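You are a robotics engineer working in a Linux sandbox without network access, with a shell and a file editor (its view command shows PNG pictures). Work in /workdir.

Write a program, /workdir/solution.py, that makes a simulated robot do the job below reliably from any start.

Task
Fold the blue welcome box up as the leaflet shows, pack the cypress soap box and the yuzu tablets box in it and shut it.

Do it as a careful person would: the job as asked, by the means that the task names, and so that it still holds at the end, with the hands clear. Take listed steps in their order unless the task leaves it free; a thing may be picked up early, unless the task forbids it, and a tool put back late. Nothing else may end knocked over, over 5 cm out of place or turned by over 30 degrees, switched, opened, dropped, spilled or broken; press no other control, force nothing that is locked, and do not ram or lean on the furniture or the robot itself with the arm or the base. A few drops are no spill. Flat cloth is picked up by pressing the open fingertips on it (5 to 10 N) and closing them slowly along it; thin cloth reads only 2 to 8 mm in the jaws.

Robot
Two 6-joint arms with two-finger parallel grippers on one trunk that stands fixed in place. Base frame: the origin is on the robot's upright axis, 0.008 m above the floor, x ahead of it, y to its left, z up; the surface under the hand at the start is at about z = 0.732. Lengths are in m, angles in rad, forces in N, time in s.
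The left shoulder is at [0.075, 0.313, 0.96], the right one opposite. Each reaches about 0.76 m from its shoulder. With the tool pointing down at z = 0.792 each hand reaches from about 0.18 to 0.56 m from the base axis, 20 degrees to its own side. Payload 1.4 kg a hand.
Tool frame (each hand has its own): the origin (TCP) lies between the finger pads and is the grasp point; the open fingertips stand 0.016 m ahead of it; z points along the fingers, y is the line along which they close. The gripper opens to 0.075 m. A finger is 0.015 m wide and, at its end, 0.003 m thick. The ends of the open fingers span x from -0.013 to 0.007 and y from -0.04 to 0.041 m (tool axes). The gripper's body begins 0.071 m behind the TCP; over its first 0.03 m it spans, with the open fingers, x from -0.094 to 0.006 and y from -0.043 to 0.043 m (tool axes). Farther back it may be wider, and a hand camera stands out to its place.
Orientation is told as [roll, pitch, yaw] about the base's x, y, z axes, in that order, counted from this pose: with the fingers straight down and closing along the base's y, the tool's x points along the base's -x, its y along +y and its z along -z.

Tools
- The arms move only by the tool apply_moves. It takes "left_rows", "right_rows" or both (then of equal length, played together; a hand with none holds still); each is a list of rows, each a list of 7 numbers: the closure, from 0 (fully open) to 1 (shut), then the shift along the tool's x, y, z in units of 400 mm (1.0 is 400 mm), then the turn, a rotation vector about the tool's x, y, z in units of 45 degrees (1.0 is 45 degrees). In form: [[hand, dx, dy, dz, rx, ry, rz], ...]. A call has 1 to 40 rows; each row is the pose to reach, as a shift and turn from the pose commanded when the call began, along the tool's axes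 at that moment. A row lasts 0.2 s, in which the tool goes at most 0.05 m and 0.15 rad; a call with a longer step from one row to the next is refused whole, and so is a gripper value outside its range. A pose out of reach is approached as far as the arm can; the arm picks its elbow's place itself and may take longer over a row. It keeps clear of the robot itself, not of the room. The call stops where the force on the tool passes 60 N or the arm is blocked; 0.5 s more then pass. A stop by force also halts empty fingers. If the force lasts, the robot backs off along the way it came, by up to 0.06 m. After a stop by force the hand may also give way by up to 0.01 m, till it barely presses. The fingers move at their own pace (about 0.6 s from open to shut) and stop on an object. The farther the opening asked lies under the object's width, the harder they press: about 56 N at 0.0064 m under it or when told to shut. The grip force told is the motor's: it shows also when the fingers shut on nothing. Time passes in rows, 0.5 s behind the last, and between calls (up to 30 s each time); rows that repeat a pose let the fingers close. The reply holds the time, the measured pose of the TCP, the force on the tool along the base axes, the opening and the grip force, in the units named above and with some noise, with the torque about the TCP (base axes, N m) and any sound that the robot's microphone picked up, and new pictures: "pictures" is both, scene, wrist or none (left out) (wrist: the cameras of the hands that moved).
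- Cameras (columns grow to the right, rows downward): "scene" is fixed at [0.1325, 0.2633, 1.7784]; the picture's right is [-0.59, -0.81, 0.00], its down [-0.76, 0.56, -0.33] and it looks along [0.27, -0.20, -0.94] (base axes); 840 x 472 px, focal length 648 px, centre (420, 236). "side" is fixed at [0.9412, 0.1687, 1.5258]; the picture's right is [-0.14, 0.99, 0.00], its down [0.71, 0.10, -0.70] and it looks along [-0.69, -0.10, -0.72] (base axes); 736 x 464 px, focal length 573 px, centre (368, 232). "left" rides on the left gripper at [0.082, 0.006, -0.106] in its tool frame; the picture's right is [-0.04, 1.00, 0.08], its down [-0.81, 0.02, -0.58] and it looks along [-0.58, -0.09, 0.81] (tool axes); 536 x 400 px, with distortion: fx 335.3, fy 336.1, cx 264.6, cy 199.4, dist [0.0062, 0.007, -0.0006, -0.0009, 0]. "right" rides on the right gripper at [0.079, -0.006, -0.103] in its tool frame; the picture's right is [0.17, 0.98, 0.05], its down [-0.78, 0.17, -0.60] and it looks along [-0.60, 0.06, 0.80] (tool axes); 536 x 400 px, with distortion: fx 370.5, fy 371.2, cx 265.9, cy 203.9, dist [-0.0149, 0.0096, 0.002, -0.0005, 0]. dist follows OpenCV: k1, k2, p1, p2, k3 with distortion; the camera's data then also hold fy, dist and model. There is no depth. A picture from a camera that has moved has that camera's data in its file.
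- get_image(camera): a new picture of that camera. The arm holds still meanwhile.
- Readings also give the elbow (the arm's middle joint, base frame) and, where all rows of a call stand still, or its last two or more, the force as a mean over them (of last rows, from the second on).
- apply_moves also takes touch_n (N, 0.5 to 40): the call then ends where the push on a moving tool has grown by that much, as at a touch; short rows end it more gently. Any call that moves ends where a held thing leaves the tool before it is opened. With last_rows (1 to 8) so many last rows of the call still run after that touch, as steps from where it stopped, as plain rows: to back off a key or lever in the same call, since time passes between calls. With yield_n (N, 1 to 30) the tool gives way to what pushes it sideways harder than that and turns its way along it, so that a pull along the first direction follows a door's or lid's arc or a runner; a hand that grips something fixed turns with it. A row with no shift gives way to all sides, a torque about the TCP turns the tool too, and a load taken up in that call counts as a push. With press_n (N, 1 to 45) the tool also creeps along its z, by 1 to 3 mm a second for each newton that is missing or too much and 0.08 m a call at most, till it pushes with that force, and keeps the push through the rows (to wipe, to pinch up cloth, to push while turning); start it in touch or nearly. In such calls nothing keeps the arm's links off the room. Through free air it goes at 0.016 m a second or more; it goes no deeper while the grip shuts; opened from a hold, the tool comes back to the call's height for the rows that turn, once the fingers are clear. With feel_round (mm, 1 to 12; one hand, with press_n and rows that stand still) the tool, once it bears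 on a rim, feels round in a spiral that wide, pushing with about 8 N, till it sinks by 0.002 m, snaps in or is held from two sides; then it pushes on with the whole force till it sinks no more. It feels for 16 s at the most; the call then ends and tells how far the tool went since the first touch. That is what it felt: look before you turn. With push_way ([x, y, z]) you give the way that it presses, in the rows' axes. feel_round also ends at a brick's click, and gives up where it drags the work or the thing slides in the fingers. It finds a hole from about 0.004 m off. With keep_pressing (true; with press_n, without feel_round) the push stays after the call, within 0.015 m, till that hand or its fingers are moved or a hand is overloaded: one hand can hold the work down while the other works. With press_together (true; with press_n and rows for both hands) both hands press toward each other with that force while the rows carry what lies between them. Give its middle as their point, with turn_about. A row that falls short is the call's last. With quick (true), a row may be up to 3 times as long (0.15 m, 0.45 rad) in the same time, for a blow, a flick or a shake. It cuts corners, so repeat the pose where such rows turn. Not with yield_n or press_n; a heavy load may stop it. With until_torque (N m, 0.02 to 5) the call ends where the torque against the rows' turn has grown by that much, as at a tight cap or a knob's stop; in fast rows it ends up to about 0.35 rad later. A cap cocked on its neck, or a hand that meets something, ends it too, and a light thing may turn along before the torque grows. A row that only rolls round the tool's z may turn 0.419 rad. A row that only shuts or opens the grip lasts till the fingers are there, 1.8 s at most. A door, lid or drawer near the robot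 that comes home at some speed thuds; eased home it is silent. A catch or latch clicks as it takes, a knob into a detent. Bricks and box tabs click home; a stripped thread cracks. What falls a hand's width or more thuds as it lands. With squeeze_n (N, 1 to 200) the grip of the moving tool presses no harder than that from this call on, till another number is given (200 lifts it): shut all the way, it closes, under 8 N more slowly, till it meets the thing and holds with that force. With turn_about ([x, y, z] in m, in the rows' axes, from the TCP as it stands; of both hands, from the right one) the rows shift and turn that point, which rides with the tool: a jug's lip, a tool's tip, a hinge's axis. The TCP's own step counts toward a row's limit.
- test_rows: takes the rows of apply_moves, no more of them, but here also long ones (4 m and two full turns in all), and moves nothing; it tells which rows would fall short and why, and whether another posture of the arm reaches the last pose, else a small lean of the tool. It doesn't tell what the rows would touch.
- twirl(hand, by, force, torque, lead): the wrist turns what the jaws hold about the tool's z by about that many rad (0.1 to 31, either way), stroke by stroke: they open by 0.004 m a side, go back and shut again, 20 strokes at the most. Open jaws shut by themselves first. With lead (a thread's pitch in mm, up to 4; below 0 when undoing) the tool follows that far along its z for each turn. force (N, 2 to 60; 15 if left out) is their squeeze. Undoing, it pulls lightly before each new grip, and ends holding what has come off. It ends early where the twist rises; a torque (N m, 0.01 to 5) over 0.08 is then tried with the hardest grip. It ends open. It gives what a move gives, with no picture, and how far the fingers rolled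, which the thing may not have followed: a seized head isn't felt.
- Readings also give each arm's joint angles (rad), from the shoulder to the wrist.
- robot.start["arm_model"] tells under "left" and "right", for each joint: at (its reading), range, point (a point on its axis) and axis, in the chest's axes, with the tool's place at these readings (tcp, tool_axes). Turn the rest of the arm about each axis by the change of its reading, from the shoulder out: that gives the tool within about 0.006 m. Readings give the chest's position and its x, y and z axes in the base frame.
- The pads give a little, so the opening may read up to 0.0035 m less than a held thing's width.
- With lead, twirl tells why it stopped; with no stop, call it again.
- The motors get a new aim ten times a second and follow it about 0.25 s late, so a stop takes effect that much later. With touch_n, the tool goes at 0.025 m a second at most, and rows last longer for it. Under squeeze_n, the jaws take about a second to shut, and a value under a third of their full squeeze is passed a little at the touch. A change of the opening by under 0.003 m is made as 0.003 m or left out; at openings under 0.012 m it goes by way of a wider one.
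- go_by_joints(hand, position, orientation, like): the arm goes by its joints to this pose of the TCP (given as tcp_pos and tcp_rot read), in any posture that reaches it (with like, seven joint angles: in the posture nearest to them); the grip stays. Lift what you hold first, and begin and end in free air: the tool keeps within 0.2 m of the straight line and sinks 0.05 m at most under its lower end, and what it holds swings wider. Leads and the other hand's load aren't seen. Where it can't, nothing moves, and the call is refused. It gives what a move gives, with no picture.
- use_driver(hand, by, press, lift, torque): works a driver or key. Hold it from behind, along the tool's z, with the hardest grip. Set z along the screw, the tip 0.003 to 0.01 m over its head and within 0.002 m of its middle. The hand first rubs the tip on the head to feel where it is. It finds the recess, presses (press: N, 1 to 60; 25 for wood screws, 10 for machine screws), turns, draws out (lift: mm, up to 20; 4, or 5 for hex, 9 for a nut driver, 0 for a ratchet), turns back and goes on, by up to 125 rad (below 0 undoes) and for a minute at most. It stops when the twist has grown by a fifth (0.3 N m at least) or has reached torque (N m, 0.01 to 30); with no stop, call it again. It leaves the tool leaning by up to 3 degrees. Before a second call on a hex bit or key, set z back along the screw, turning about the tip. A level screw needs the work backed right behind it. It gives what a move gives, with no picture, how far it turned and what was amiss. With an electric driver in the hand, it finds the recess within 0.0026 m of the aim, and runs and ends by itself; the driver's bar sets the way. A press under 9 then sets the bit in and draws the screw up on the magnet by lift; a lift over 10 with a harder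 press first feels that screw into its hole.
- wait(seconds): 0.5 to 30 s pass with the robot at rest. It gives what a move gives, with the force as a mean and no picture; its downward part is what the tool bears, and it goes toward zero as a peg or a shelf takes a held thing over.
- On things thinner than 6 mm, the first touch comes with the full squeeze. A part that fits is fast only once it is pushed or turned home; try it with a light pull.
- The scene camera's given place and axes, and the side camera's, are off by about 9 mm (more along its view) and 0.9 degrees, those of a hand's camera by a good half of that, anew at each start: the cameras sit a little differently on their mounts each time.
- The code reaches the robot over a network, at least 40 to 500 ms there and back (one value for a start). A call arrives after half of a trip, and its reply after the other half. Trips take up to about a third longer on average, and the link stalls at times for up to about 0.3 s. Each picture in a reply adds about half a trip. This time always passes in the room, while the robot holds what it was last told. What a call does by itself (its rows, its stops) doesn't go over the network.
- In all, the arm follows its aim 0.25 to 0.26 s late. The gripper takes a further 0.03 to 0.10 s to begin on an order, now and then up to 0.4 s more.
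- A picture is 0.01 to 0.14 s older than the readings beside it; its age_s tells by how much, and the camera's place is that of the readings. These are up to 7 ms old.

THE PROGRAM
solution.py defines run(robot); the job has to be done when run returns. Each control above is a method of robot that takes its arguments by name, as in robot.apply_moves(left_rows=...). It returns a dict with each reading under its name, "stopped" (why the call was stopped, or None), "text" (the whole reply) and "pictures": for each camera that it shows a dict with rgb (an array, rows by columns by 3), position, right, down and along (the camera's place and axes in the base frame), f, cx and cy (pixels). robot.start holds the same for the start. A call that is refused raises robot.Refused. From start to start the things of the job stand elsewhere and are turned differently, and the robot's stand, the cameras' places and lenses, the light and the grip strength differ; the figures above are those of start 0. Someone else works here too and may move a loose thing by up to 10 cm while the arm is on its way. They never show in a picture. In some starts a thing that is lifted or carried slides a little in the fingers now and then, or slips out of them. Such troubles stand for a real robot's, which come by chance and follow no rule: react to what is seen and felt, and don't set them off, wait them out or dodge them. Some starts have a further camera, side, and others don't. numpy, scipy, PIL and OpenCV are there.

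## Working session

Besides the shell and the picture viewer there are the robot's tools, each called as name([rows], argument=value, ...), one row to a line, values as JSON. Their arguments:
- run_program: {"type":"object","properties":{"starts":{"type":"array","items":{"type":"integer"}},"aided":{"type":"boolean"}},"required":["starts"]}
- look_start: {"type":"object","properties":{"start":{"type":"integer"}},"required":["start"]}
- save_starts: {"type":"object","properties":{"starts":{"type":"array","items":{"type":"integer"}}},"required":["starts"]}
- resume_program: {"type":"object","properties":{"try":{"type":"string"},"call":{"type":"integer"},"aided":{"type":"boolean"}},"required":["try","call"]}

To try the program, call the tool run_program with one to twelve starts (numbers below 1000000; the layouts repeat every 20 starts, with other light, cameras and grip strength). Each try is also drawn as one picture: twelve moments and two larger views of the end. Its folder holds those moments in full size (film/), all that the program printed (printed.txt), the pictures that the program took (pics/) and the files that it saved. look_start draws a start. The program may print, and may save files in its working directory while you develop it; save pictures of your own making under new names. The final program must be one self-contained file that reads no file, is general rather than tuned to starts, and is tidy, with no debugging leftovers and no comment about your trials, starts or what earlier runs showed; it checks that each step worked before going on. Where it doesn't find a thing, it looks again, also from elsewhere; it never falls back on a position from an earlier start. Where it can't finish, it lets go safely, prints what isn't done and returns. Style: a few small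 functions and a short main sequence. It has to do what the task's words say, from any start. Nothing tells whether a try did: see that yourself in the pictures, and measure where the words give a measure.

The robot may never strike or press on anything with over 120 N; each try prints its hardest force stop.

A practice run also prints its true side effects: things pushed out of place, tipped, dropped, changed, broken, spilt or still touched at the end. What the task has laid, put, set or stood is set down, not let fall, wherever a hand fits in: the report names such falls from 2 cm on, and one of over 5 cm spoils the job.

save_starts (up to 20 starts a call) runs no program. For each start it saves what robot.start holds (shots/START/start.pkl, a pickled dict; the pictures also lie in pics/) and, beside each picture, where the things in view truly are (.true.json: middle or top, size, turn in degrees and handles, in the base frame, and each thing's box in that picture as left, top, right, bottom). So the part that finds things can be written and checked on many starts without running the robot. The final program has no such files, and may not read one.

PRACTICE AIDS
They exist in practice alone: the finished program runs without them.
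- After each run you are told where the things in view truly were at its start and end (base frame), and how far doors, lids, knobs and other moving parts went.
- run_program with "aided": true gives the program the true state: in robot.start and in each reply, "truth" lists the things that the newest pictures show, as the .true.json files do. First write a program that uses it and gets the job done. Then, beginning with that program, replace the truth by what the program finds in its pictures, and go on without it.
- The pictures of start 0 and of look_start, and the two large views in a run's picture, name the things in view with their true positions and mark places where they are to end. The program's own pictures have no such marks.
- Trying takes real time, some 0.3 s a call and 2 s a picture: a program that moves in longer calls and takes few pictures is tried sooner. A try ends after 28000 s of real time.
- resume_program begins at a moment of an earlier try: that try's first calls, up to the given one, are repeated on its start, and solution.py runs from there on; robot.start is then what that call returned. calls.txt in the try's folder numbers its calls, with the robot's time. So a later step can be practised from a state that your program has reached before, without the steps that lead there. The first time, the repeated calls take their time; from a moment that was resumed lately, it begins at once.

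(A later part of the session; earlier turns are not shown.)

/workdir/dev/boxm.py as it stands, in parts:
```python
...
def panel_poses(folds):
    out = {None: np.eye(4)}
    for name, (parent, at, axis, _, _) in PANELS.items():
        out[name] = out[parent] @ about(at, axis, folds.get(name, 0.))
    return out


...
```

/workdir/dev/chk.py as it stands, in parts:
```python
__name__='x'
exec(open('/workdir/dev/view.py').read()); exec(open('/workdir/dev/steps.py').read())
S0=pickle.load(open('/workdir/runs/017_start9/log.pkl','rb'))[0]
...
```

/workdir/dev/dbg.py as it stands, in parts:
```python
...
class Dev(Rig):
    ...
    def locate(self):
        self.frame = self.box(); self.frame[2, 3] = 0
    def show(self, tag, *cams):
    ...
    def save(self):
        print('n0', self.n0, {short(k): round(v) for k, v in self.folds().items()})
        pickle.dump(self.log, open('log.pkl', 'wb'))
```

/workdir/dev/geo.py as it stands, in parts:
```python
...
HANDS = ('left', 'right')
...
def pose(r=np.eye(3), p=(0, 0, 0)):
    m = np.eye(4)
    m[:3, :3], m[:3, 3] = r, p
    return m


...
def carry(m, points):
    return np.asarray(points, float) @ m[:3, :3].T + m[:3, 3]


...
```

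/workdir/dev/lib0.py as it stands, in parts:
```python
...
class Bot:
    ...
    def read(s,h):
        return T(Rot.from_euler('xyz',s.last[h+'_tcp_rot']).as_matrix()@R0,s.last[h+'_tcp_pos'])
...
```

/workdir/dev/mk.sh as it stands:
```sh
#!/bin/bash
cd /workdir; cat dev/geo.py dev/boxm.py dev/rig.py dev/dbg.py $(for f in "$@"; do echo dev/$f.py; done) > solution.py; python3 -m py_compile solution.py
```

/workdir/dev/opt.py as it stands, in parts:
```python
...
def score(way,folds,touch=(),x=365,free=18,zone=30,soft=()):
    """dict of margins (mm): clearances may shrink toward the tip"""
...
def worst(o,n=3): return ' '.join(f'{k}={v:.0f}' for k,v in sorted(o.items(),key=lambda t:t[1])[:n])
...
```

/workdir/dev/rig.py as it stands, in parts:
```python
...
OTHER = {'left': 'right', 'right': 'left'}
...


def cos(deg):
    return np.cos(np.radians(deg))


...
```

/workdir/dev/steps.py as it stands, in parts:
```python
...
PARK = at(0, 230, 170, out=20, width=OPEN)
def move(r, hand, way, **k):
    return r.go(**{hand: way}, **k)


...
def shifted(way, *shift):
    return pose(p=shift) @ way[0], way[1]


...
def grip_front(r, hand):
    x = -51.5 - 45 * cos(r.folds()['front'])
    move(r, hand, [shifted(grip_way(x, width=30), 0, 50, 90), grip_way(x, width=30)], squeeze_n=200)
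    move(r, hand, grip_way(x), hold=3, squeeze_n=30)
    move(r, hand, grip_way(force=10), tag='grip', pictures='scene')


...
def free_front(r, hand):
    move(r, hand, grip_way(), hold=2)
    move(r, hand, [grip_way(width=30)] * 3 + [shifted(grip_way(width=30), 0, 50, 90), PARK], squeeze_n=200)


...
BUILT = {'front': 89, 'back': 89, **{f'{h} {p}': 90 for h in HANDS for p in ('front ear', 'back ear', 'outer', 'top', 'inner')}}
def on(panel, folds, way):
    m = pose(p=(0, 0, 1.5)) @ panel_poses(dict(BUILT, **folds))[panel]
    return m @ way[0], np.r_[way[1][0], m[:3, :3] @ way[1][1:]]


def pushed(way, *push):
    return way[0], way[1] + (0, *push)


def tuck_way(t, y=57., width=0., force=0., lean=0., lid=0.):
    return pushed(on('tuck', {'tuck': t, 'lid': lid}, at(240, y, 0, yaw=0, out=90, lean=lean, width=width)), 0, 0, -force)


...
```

View /workdir/v/m.png

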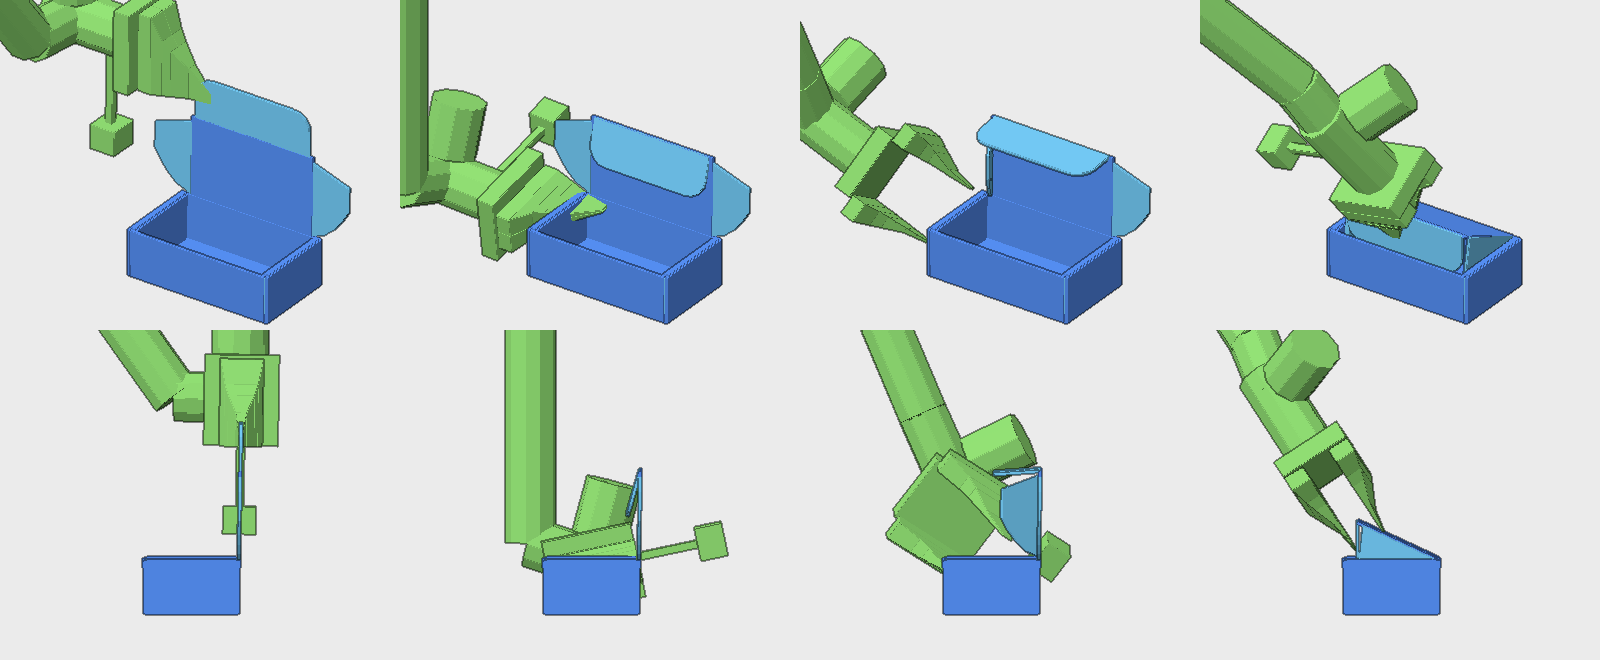

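```bash
cd /workdir && python3 - <<'E'
s=open('dev/steps.py').read()
a=s.index("def tuck_way")
s=s[:a]+'''def tuck_way(t, reach=22., width=0., force=0., lid=0.):
    return pushed(on('tuck', {'tuck': t, 'lid': lid}, at(209 + reach, 25, 0, back=-90, out=20, width=width)), 0, 0, -force)


def fold_tuck(r, hand, top=105):
    move(r, hand, [shifted(tuck_way(0, 40, 50), 0, 120, 10), tuck_way(0, 40, 50), tuck_way(0, 22, 50)], squeeze_n=200, tag='at')
    move(r, hand, tuck_way(0, 22, 16), hold=2)
    move(r, hand, tuck_way(0), hold=3, squeeze_n=30, tag='grip', pictures='scene')
    move(r, hand, [tuck_way(t, force=5, lid=-t / 12) for t in np.linspace(10, top, 8)], hold=20, tag='top', pictures='scene')
    move(r, hand, [tuck_way(t, force=3, lid=-(t - 58) / 6) for t in np.linspace(top, 58, 4)] + [tuck_way(58)], tag='back', pictures='scene')
    move(r, hand, [tuck_way(58, width=30)] * 3 + [tuck_way(58, 70, 30), shifted(tuck_way(30, 70, 30), -20, 150, 0), PARK], squeeze_n=200, tag='off', pictures='scene')


def wing_way(w, force=0., width=None):
    m = pose(p=(0, 0, 1.5)) @ panel_poses(dict(BUILT, **{'left wing': w}))['left wing']
    x, y, z = carry(m, (166, 118, -2.5))
    width = np.interp(w, (100, 150), (55, 58 - x)) if width is None else width
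    return at(x, y, z, yaw=90, out=58, width=width, spot=(0, width / 2, 0), push=force * m[:3, 2])


def fold_wing(r, hand, top=160):
    first = wing_way(-25)
    move(r, hand, [shifted(first, -30, 90, 30), shifted(first, 0, 40, 15), first], squeeze_n=200, tag='at')
    move(r, hand, [wing_way(w, 1.5) for w in range(0, 91, 15)], tag='90', pictures='scene')
    move(r, hand, [wing_way(w, 1.5) for w in np.linspace(105, top, 5)], hold=20, tag='top', pictures='scene')
    move(r, hand, [wing_way(w) for w in (145, 130, 115, 100, 80)], tag='back')
    move(r, hand, [shifted(wing_way(80), 0, 60, 20), PARK], tag='off', pictures='scene')


def close_way(lid, tuck=115., slack=0., force=0., out=25., y=10., reach=29.):
    m = panel_poses({'tuck': tuck})['tuck']
    near = carry(m, (209 + reach, y, -2))
    tilt = np.interp(lid, (0, 20), (13, 33))
    width = (near[2] + 2) / cos(tilt) + slack
    return on('lid', {'lid': lid}, at(*near, out=out, back=-89 - tilt, width=width, spot=(6.5, -width / 2, 0), push=force * np.array([-1, 0, .1])))


def lid_way(lid, width, tilt, force=0.):
    m = pose(p=(0, 0, 1.5)) @ panel_poses(dict(BUILT, lid=lid))['lid']
    return at(*carry(m, (109.5 + 68, 10, -2)), out=25, back=tilt, width=width, spot=(6.5, width / 2, 0), push=force * m[:3, 2])


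def close_lid(r, hand):
    first = close_way(0, 45, 30)
    move(r, hand, [shifted(first, 0, 140, 30), shifted(first, 0, 0, 30), first], squeeze_n=200, tag='at')
    move(r, hand, [close_way(0, t, 12, 3) for t in (60, 75, 90, 105, 115)], tag='t115', pictures='scene')
    move(r, hand, [close_way(a, 115, max(0, 12 - a / 2), 3.5) for a in (10, 20, 30)], tag='30', pictures='scene')
    move(r, hand, [close_way(a, 115, 0, 3.5) for a in (40, 50)], tag='50', pictures='scene')
    move(r, hand, [close_way(a, 115, 0, 3.5) for a in (60, 69)], tag='69', pictures='scene')
    move(r, hand, [lid_way(72, 40, 20, 2), lid_way(75, 65, 8, 2)], tag='75', pictures='scene')
    move(r, hand, [lid_way(82, 65, 8, 3), lid_way(90, 65, 8, 4)], tag='90', pictures='scene')
    move(r, hand, [lid_way(90, 65, 8, 12)], hold=20, tag='press', pictures='scene')
    move(r, hand, [lid_way(90, 65, 8), shifted(lid_way(90, 65, 8), 0, 0, 80), PARK], tag='off', pictures='scene')
'''
open('dev/steps.py','w').write(s)
E
cat > dev/t.py <<'E'
exec(open('/workdir/dev/opt.py').read())
for x in(350,385):
  print(x,' | '.join(worst(score(tuck_way(t,force=5,lid=-t/12),dict(BUILT,tuck=t,lid=-t/12),(),x,soft=('tuck',)),2) for t in(0,45,90,105)), worst(score(tuck_way(0,40,50),BUILT,(),x)))
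  print(x,worst(score(shifted(close_way(0,45,30),0,0,30),dict(BUILT,tuck=60),(),x)),'|',worst(score(close_way(0,115,12,3),dict(BUILT,tuck=115),('tuck',),x)),'|',worst(score(lid_way(90,65,8,12),dict(BUILT,tuck=90,lid=90),('lid',),x,soft=('left wing',))))
E
python3 dev/t.py
cat > dev/e4.py <<'E'

def run(robot):
    r=Dev(robot,'005_start9','038',137)
    try:
        r.locate()
        fold_tuck(r,'left'); r.locate()
        for hand in HANDS:
            grip_front(r,OTHER[hand]); r.locate()
            fold_wing(r,hand)
            free_front(r,OTHER[hand]); r.show('go','scene'); r.locate()
        close_lid(r,'left')
    finally: r.save()
E
dev/mk.sh steps e4
```

```text
350 lid=28 lw=41 | lid=27 lw=48 | ik=14 lid=26 | ik=-123 lid=25 tuck=27 ik=35 lid=52
350 ik=-9 tuck=41 lid=59 | lid=19 tuck=28 ik=34 | front=33 lid=34 tuck=36
385 lid=28 ik=30 | lid=27 lw=48 | ik=18 lid=26 | ik=-99 lid=25 ik=22 tuck=27 lid=52
385 ik=-77 tuck=41 lid=59 | ik=15 lid=19 tuck=28 | front=33 lid=34 tuck=36
```

```bash
cd /workdir && ls dev runs | head -100
```

```text
dev:
boxm.py
cal.pkl
cal0.pkl
chk.py
crop.py
dbg.py
e1.py
e2.py
e3.py
e4.py
fit0.py
geo.py
kin.py
lg.py
lib0.py
mk.sh
mkcal.py
mont.py
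opt.py
rig.py
steps.py
t.py
view.py

runs:
003_start9
004_start9
005_start18
005_start9
006_start9
007_start9
008_start9
009_start9
010_start9
011_start9
012_start9
013_start9
014_start9
015_start9
016_start9
017_start9
018_start9
019_start9
020_start9
021_start9
022_start9
023_start9
024_start9
025_start9
026_start9
027_start9
028_start9
029_start9
030_start9
031_start9
032_start9
033_start9
034_start9
035_start9
036_start9
037_start9
038_start9
```

```bash
cd /workdir && cat dev/geo.py dev/boxm.py dev/rig.py dev/dbg.py
```

```text
import re

import cv2
import numpy as np
from scipy.spatial.transform import Rotation

inv, norm = np.linalg.inv, np.linalg.norm
HANDS = ('left', 'right')
SIDE = {'left': 1, 'right': -1}
DOWN = np.diag([-1., 1., -1.])


def turn(axis, deg):
    x, y, z = axis
    k = np.array([[0, -z, y], [z, 0, -x], [-y, x, 0]], float)
    a = np.radians(deg)
    return np.eye(3) + np.sin(a) * k + (1 - np.cos(a)) * k @ k


def rx(deg):
    return turn((1, 0, 0), deg)


def ry(deg):
    return turn((0, 1, 0), deg)


def rz(deg):
    return turn((0, 0, 1), deg)


def from_vec(v):
    n = norm(v)
    return turn(np.asarray(v) / n, n) if n > 1e-12 else np.eye(3)


def to_vec(r):
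    return Rotation.from_matrix(r).as_rotvec(degrees=True)


def pose(r=np.eye(3), p=(0, 0, 0)):
    m = np.eye(4)
    m[:3, :3], m[:3, 3] = r, p
    return m


def nudge(v):
    """The pose for a shift v[:3] and a rotation vector v[3:]."""
    return pose(from_vec(v[3:6]), v[:3])


def about(point, axis, deg):
    r = turn(axis, deg)
    return pose(r, point - r @ point)


def carry(m, points):
    return np.asarray(points, float) @ m[:3, :3].T + m[:3, 3]


def between(a, b, s):
    return pose(a[:3, :3] @ from_vec(s * to_vec(a[:3, :3].T @ b[:3, :3])), a[:3, 3] * (1 - s) + b[:3, 3] * s)


def gap(a, b):
    """The distance and the angle between two poses."""
    return norm(a[:3, 3] - b[:3, 3]), norm(to_vec(a[:3, :3].T @ b[:3, :3]))


def read_pose(reply, hand):
    r = Rotation.from_euler('xyz', reply[hand + '_tcp_rot']).as_matrix()
    return pose(r @ DOWN, 1000 * np.array(reply[hand + '_tcp_pos']))


def camera_pose(pic):
    r = Rotation.from_matrix(np.stack([pic['right'], pic['down'], pic['along']], 1)).as_matrix()
    return pose(r, 1000 * np.array(pic['position']))


def project(pic, cam, points):
    p = (np.asarray(points, float) - cam[:3, 3]) @ cam[:3, :3]
    z = np.maximum(p[..., 2], 1.)
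    x, y = p[..., 0] / z, p[..., 1] / z
    k1, k2, p1, p2 = pic.get('dist', np.zeros(5))[:4]
    r = np.minimum(x * x + y * y, 2.)
    f, near = 1 + k1 * r + k2 * r * r, r < 2
    x, y = (x * f + near * (2 * p1 * x * y + p2 * (r + 2 * x * x)),
            y * f + near * (p1 * (r + 2 * y * y) + 2 * p2 * x * y))
    return np.stack([pic['f'] * x + pic['cx'] - .5, pic.get('fy', pic['f']) * y + pic['cy'] - .5], -1)


def sample(image, uv):
    uv = np.clip(uv, -1e4, 1e4).astype(np.float32)
    return cv2.remap(image, uv[..., 0], uv[..., 1], cv2.INTER_LINEAR)


class Chain:
    """An arm's kinematics."""
    USED = [0, 1, 3, 4, 5, 6]

    def __init__(self, start, hand):
        m, chest = start['arm_model'][hand], np.array(start['chest position'])
        self.at, self.range = (np.degrees(m[k])[self.USED] for k in ('at', 'range'))
        self.points = 1000 * (np.array(m['point'])[self.USED] + chest)
        self.axes = np.array([a / norm(a) for a in np.array(m['axis'])[self.USED]])
        self.tool = pose(Rotation.from_matrix(np.array(m['tool_axes']).T).as_matrix(), 1000 * (m['tcp'] + chest))

    def links(self, q):
        m, out = np.eye(4), []
        for point, axis, deg in zip(self.points, self.axes, q - self.at):
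            m = m @ about(point, axis, deg)
            out.append(m)
        return np.array(out)

    def forward(self, q):
        return self.links(q)[-1] @ self.tool

    def joints(self, q):
        """The tool's pose, and a point and the axis of each joint."""
        ms = self.links(q)
        return (ms[-1] @ self.tool, np.einsum('nij,nj->ni', ms[:, :3, :3], self.points) + ms[:, :3, 3],
                np.einsum('nij,nj->ni', ms[:, :3, :3], self.axes))

    def inverse(self, goal, q):
        """The joint angles near q for a pose, and by how much they miss it."""
        for _ in range(30):
            m, points, axes = self.joints(q)
            miss = np.r_[goal[:3, 3] - m[:3, 3], 3 * to_vec(goal[:3, :3] @ m[:3, :3].T)]
            if norm(miss) < .02:
                break
            j = np.vstack([np.radians(np.cross(axes, m[:3, 3] - points)).T, 3 * axes.T])
            step = np.linalg.solve(j.T @ j + 1e-3 * np.eye(6), j.T @ miss)
            q = np.clip(q + step * min(1, 25 / np.abs(step).max()), *self.range.T)
        return q, norm(miss)


def read_joints(chain, reply, hand):
    return chain.inverse(read_pose(reply, hand), np.degrees(reply[hand + '_joint angles'])[Chain.USED])[0]

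CARD = 3.


def blank_panels():
    """name: (parent, hinge point, hinge axis, outline, which sides of the outline are cut edges)."""
    def mirrored(half):
        return half + [(x, -y) for x, y in half[::-1]]

    corner = [(238, 77.4), (246.5, 76), (254.5, 70.8), (259.6, 62.7), (260.9, 54)]
    out = {'floor': (None, (0, 0), (0, 0, 1), mirrored([(-51.5, 93.2), (51.5, 93.2)]), []),
           'front': ('floor', (-51.5, 0), (0, 1, 0),
                     mirrored([(-109.4, 11), (-109.4, 90), (-51.5, 90)]), [0, 4]),
           'back': ('floor', (51.5, 0), (0, -1, 0), mirrored([(51.5, 90), (109.5, 90)]), []),
           'lid': ('back', (109.5, 0), (0, -1, 0), mirrored([(109.5, 82.2), (209, 82.2)]), []),
           'tuck': ('lid', (209, 0), (0, -1, 0), mirrored([(209, 77.3)] + corner), range(11))}
    ear = [(54.8, 90), (54.8, 134.7), (57.8, 137.7), (91.7, 137.7), (106, 113.2), (107.9, 90)]
    wing = [(111.2, 82.2), (117.6, 99.8), (128.1, 112.1), (140, 121.9), (155, 131.1), (185.9, 131.1), (202.4, 82.2)]
    for hand, s in SIDE.items():
        for name, parent, y, outline, cut in (
                ('front ear', 'front', 90, [(-x, y) for x, y in ear], [2, 3, 4]),
                ('back ear', 'back', 90, ear, [2, 3, 4]),
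                ('wing', 'lid', 82.2, wing, range(6)),
                ('outer', 'floor', 93.2, [(-52.8, 93.2), (-52.8, 151.4), (52.8, 151.4), (52.8, 93.2)], []),
                ('top', hand + ' outer', 151.4, [(-49, 151.4), (-49, 158.1), (49, 158.1), (49, 151.4)], []),
                ('inner', hand + ' top', 158.1,
                 [(-48.8, 158.1), (-46, 214.6), (-11, 214.6), (11, 214.6), (46, 214.6), (48.8, 158.1)], [0, 1, 3, 4])):
            out[f'{hand} {name}'] = (parent, (0, s * y), (s, 0, 0), [(x, s * v) for x, v in outline], cut)
    return {k: (parent, np.r_[at, 0.], axis, np.c_[outline, np.zeros(len(outline))], cut)
            for k, (parent, at, axis, outline, cut) in out.items()}


PANELS = blank_panels()


def panel_poses(folds):
    out = {None: np.eye(4)}
    for name, (parent, at, axis, _, _) in PANELS.items():
        out[name] = out[parent] @ about(at, axis, folds.get(name, 0.))
    return out


def edge_points():
    """Points along the cut edges, their outward normals and their panels' numbers."""
    rows = []
    for n, (_, _, _, outline, cut) in enumerate(PANELS.values()):
        for i in cut:
            a, b = outline[i], outline[(i + 1) % len(outline)]
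            out = np.cross(b - a, (0, 0, 1)) / norm(b - a)
            out *= np.sign(out @ (a - outline.mean(0)))
            count = max(1, int(norm(b - a) / 4))
            rows += [np.r_[a + (b - a) * (k + 1) / (count + 1), out, n, i] for k in range(count)]
    for s in (1, -1):
        rows += [np.r_[x, s * y, 0, 0, s * o, 0, 0, o] for x in (-7, -2.5, 2.5, 7) for y, o in ((84.6, 1), (89.1, -1))]
        rows += [np.r_[10.7 * o, s * 86.8, 0, -o, 0, 0, 0, 2] for o in (1, -1)]
    rows = np.array(rows)
    return rows[:, :3], rows[:, 3:6], rows[:, 6].astype(int), rows[:, 7].astype(int)


EDGE, EDGE_OUT, EDGE_PANEL, EDGE_ID = edge_points()

TIP = 16.3
OPEN = 75.
MASSES = np.array([.1, 1.47, .98, .47, .4, .65])
SAG = np.array([0, .05, .05, .35, .1, 0])
PLAY = np.array([0, 0, 0, .12, .1, 0])
STIFF = np.array([80, 80, 80, 30, 15, 15])


MIRROR = np.diag([1., -1., 1., 1.])
OTHER = {'left': 'right', 'right': 'left'}


def at(x, y, z, yaw=-90., out=0., back=0., width=0., spot=(0, 0, 0), push=(0, 0, 0), lean=0.):
    return pose(ry(-back) @ rx(-out) @ rz(yaw) @ ry(-lean) @ DOWN, (x, y, z)) @ pose(p=-np.array(spot, float)), np.r_[width, push]


def cos(deg):
    return np.cos(np.radians(deg))


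def sin(deg):
    return np.sin(np.radians(deg))


class Arm:
    def __init__(self, start, hand):
        self.hand, self.chain = hand, Chain(start, hand)
        self.offsets, self.base = np.zeros(6), np.eye(4)
        self.q = read_joints(self.chain, start, hand)
        self.sent, self.q_sent = read_pose(start, hand), self.q
        self.goal, self.effort = None, np.r_[1000 * start[hand + '_gripper_width'], 0, 0, 0]

    def bend(self, q):
        tool, p, axes = self.chain.joints(q)
        middles = np.array([p[1], *(p[1:4] + p[2:5]) / 2, p[5], carry(tool, (-44, 0, -85))])
        load = np.array([np.cross(MASSES[j:] @ (middles[j:] - p[j]), (0, 0, -.00981)) @ axes[j] for j in range(6)])
        return SAG * load + PLAY * np.tanh(load / .03)

    def tip(self, q=None):
        q = self.q if q is None else q
        return self.base @ self.chain.forward(q + self.offsets + self.bend(q)) @ pose(p=(0, 0, TIP))

    def aim(self):
        return self.tip(self.q_sent) if self.goal is None else self.goal

    def solve(self, tip, push, q):
        tip = inv(self.base) @ tip
        true, miss = self.chain.inverse(tip @ pose(p=(0, 0, -TIP)), q + self.offsets)
        _, points, axes = self.chain.joints(true)
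        give = np.cross(axes, tip[:3, 3] - points) @ (push @ self.base[:3, :3]) / 1000 * (np.degrees(1 / STIFF) + SAG)
        return true - self.offsets - self.bend(true - self.offsets) + give, miss


class Rig:
    def __init__(self, robot):
        self.robot, self.reply, self.frame = robot, robot.start, np.eye(4)
        self.arms = {hand: Arm(robot.start, hand) for hand in HANDS}

    def note(self, reply, tag=''):
        if 'left_tcp_pos' in reply:
            self.reply = reply
            for hand, arm in self.arms.items():
                arm.q = read_joints(arm.chain, reply, hand)
        return reply

    def own(self, hand, m):
        m = inv(self.frame) @ m
        return m if hand == 'left' else MIRROR @ m @ MIRROR

    def here(self, hand, shift=(0, 0, 0), width=None, keep=False):
        arm = self.arms[hand]
        push = keep * arm.effort[1:] @ self.frame[:3, :3] * (1, SIDE[hand], 1)
        return pose(p=shift) @ self.own(hand, arm.aim()), np.r_[arm.effort[0] if width is None else width, push]

    def resync(self, hand):
        arm = self.arms[hand]
        arm.q_sent, arm.sent, arm.goal = arm.q, read_pose(self.reply, hand), None
        arm.effort = arm.effort * (1, 0, 0, 0)

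    def plan(self, ways, step, pace, tag):
        """For each hand, rows of joint angles, commanded pose, wanted pose and effort."""
        rows = {h: [(a.q_sent, a.sent, a.aim(), a.effort)] for h, a in self.arms.items() if h in ways}
        self.legs = []
        for i in range(max(map(len, ways.values()))):
            legs = {}
            for h, way in ways.items():
                goal, effort = way[min(i, len(way) - 1)]
                legs[h] = (*rows[h][-1][2:], self.frame @ (goal if h == 'left' else MIRROR @ goal @ MIRROR),
                           np.r_[effort[0], self.frame[:3, :3] @ (effort[1:] * (1, SIDE[h], 1))])
            count = 1 + int(max(max(*np.divide(gap(a, b), (step * pace, 7 * pace)), norm((e - f)[1:]) / 6 / pace) for a, e, b, f in legs.values()))
            for s in np.arange(1, count + 1) / count:
                new = {}
                for h, (a, e, b, f) in legs.items():
                    tip, effort = between(a, b, s), e + s * (f - e)
                    q, miss = self.arms[h].solve(tip, effort[1:], rows[h][-1][0])
                    if miss > 1 and s == 1: print('  out of reach', tag, h, round(miss), q.round())
                    new[h] = (rows[h][-1][0], q, tip, effort)
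                parts = 1 + int(max(max(np.divide(gap(rows[h][-1][1], self.arms[h].chain.forward(new[h][1])), (45 * pace, 7.8 * pace))) for h in ways))
                self.legs += [i] * parts
                for h, (was, q, tip, effort) in new.items():
                    rows[h] += [(p, self.arms[h].chain.forward(p), tip, effort) for p in np.linspace(was, q, parts + 1)[1:]]
        return {h: r[1:] for h, r in rows.items()}

    def go(self, left=None, right=None, step=35., hold=0, tag='', tries=5, **options):
        ways = {h: w if isinstance(w, list) else [w] for h, w in (('left', left), ('right', right)) if w is not None}
        plan = {h: rows + rows[-1:] * hold for h, rows in self.plan(ways, step, 3 if options.get('quick') else 1, tag).items()}
        total = max(map(len, plan.values()))
        for i in range(0, total, 40):
            args = {}
            for h in ways:
                steps = [(inv(self.arms[h].sent) @ m, effort[0]) for _, m, _, effort in plan[h][i:i + 40]]
                args[h + '_rows'] = [[float(np.clip(1 - w / OPEN, 0, 1)), *(m[:3, 3] / 400).tolist(),
                                      *(to_vec(m[:3, :3]) / 45).tolist()] for m, w in steps]
            reply = self.robot.apply_moves(**args, **options)
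            for h in ways:
                arm = self.arms[h]
                arm.q_sent, arm.sent, arm.goal, arm.effort = plan[h][min(total, i + 40) - 1]
            self.note(reply, tag)
            short = [h for h in HANDS if reply['stopped'] or f'{h} hand out of reach' in reply['text']]
            if short:
                idle = {h: self.here(h, keep=True) for h in short if h not in ways}
                for h in short:
                    self.resync(h)
                if 'left the tool' in reply['text'] and tries:
                    row = i + int(re.search(r'in row (\d+)', reply['text']).group(1))
                    leg = self.legs[min(row, len(self.legs)) - 1]
                    return Rig.go(self, **idle, **{h: w[min(leg, len(w) - 1):] for h, w in ways.items()}, step=step, hold=hold, tag=tag, tries=tries - 1, **options)
                break
        return reply

import pickle, time, glob
np.set_printoptions(precision=1, suppress=True, linewidth=200)
TN = {'front': 'front wall', 'back': 'back wall', 'lid': 'lid', 'tuck': 'tuck flap'}
for _h in HANDS:
    TN.update({f'{_h} {a}': f'{_h} {b}' for a, b in (('front ear', 'front ear'), ('back ear', 'back ear'), ('outer', 'outer wall'), ('top', 'wall top'), ('inner', 'inner wall'), ('wing', 'lid wing'))})
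KNOWN = ('time', 'left_', 'right_', 'left joints', 'right joints', 'chest', 'taken', 'stops so far')
def ints(v): return ','.join(str(int(round(x))) for x in v)
def short(k): return ''.join(w[0] for w in k.split()) if ' ' in k else k
class Dev(Rig):
    moved = HANDS
    def __init__(self, robot, cal, prev=None, call=0):
        self.log, self.truth, self.shown, self.n0 = [], {}, {}, 0
        if 'arm_model' not in robot.start:
            robot.start['arm_model'] = pickle.load(open(f'/workdir/runs/{cal}/log.pkl', 'rb'))[0]['arm_model']
        Rig.__init__(self, robot)
        C = pickle.load(open('/workdir/dev/cal0.pkl', 'rb'))
        for h, a in self.arms.items():
            a.offsets, a.base, a.mount = C[cal, h]['off'], C[cal, h]['base'], C[cal, h]['mount']
        self.W = C[cal, h]['W']
        if prev:
            L = pickle.load(open(glob.glob(f'/workdir/runs/{prev}*')[0] + '/log.pkl', 'rb'))
            e = min((e for e in L if 'time' in e), key=lambda e: abs(e['time'] - robot.start['time']))
            assert abs(e['time'] - robot.start['time']) < 1.5, (e['time'], robot.start['time'])
            self.frame, self.truth, self.n0 = e['frame'], e['alltruth'], call
            for h, a in self.arms.items(): a.q_sent, a.sent, a.goal, a.effort = e['sent'][h]
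        self.note(robot.start, 'start')
    def note(self, reply, tag=''):
        Rig.note(self, reply)
        self.fresh = set()
        for t in reply.get('truth') or []:
            self.truth[t['name']] = t; self.fresh.add(t['name'])
        for l in reply['text'].split('\n'):
            if not l.startswith(KNOWN): print('  !', len(self.log), tag, l.replace('out of reach, approached as far as the arm can', '')[:150])
        A = self.arms
        self.log.append(dict(reply, pictures=reply.get('pictures') or {}, tag=tag, n=self.n0 + len(self.log), frame=self.frame, alltruth=dict(self.truth), tbox=self.box(), tfolds=self.folds(),
                             qs={h: A[h].q for h in A}, ws={h: 1000 * self.reply[h + '_gripper_width'] for h in A}, cal={h: (A[h].offsets, A[h].base, A[h].mount) for h in A}, sent={h: (A[h].q_sent, A[h].sent, A[h].goal, A[h].effort) for h in A}))
        return reply
    def go(self, left=None, right=None, **k):
        self.moved = [h for h, w in (('left', left), ('right', right)) if w is not None]
        o = Rig.go(self, left, right, **k)
        if k.get('tag'): self.show(k['tag'])
        return o
    def folds(self):
        return {k: self.truth.get('blue welcome box ' + v, {}).get('now', 0.) for k, v in TN.items()}
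    def box(self):
        t = self.truth['blue welcome box']
        return self.W @ pose(rz(t['yaw'] + 90), 1000 * np.array(t['centre']) - [0, 0, 1.5])
    def locate(self):
        self.frame = self.box(); self.frame[2, 3] = 0
    def show(self, tag, *cams):
        fr = set(self.fresh)
        for c in cams:
            self.note(self.robot.get_image(camera=c), tag); fr |= self.fresh
        f = self.folds(); b = inv(self.frame) @ self.box()
        ch = {k: v for k, v in f.items() if abs(v - self.shown.get(k, 0)) > 1.5}; self.shown.update(ch)
        s = ' '.join(f"{short(k)}={v:.0f}" for k, v in ch.items())
        e = ' '.join(f"{h[0]} {ints(self.own(h, a.tip())[:3, 3])} e{ints((self.own(h, a.tip()) - self.own(h, a.aim()))[:3, 3])}" + (f" w{1000 * self.reply[h + '_gripper_width']:.0f}" if abs(1000 * self.reply[h + '_gripper_width'] - a.effort[0]) > 2 else '') for h, a in self.arms.items() if h in self.moved)
        bb = [*b[:3, 3], to_vec(b[:3, :3])[2], self.truth['blue welcome box']['tilt']]
        print(f"#{len(self.log) - 1} {tag}: {s} |{' box ' + ints(bb) if max(map(abs, bb)) > 1.5 else ''}| {e}")
    def save(self):
        print('n0', self.n0, {short(k): round(v) for k, v in self.folds().items()})
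        pickle.dump(self.log, open('log.pkl', 'wb'))
```

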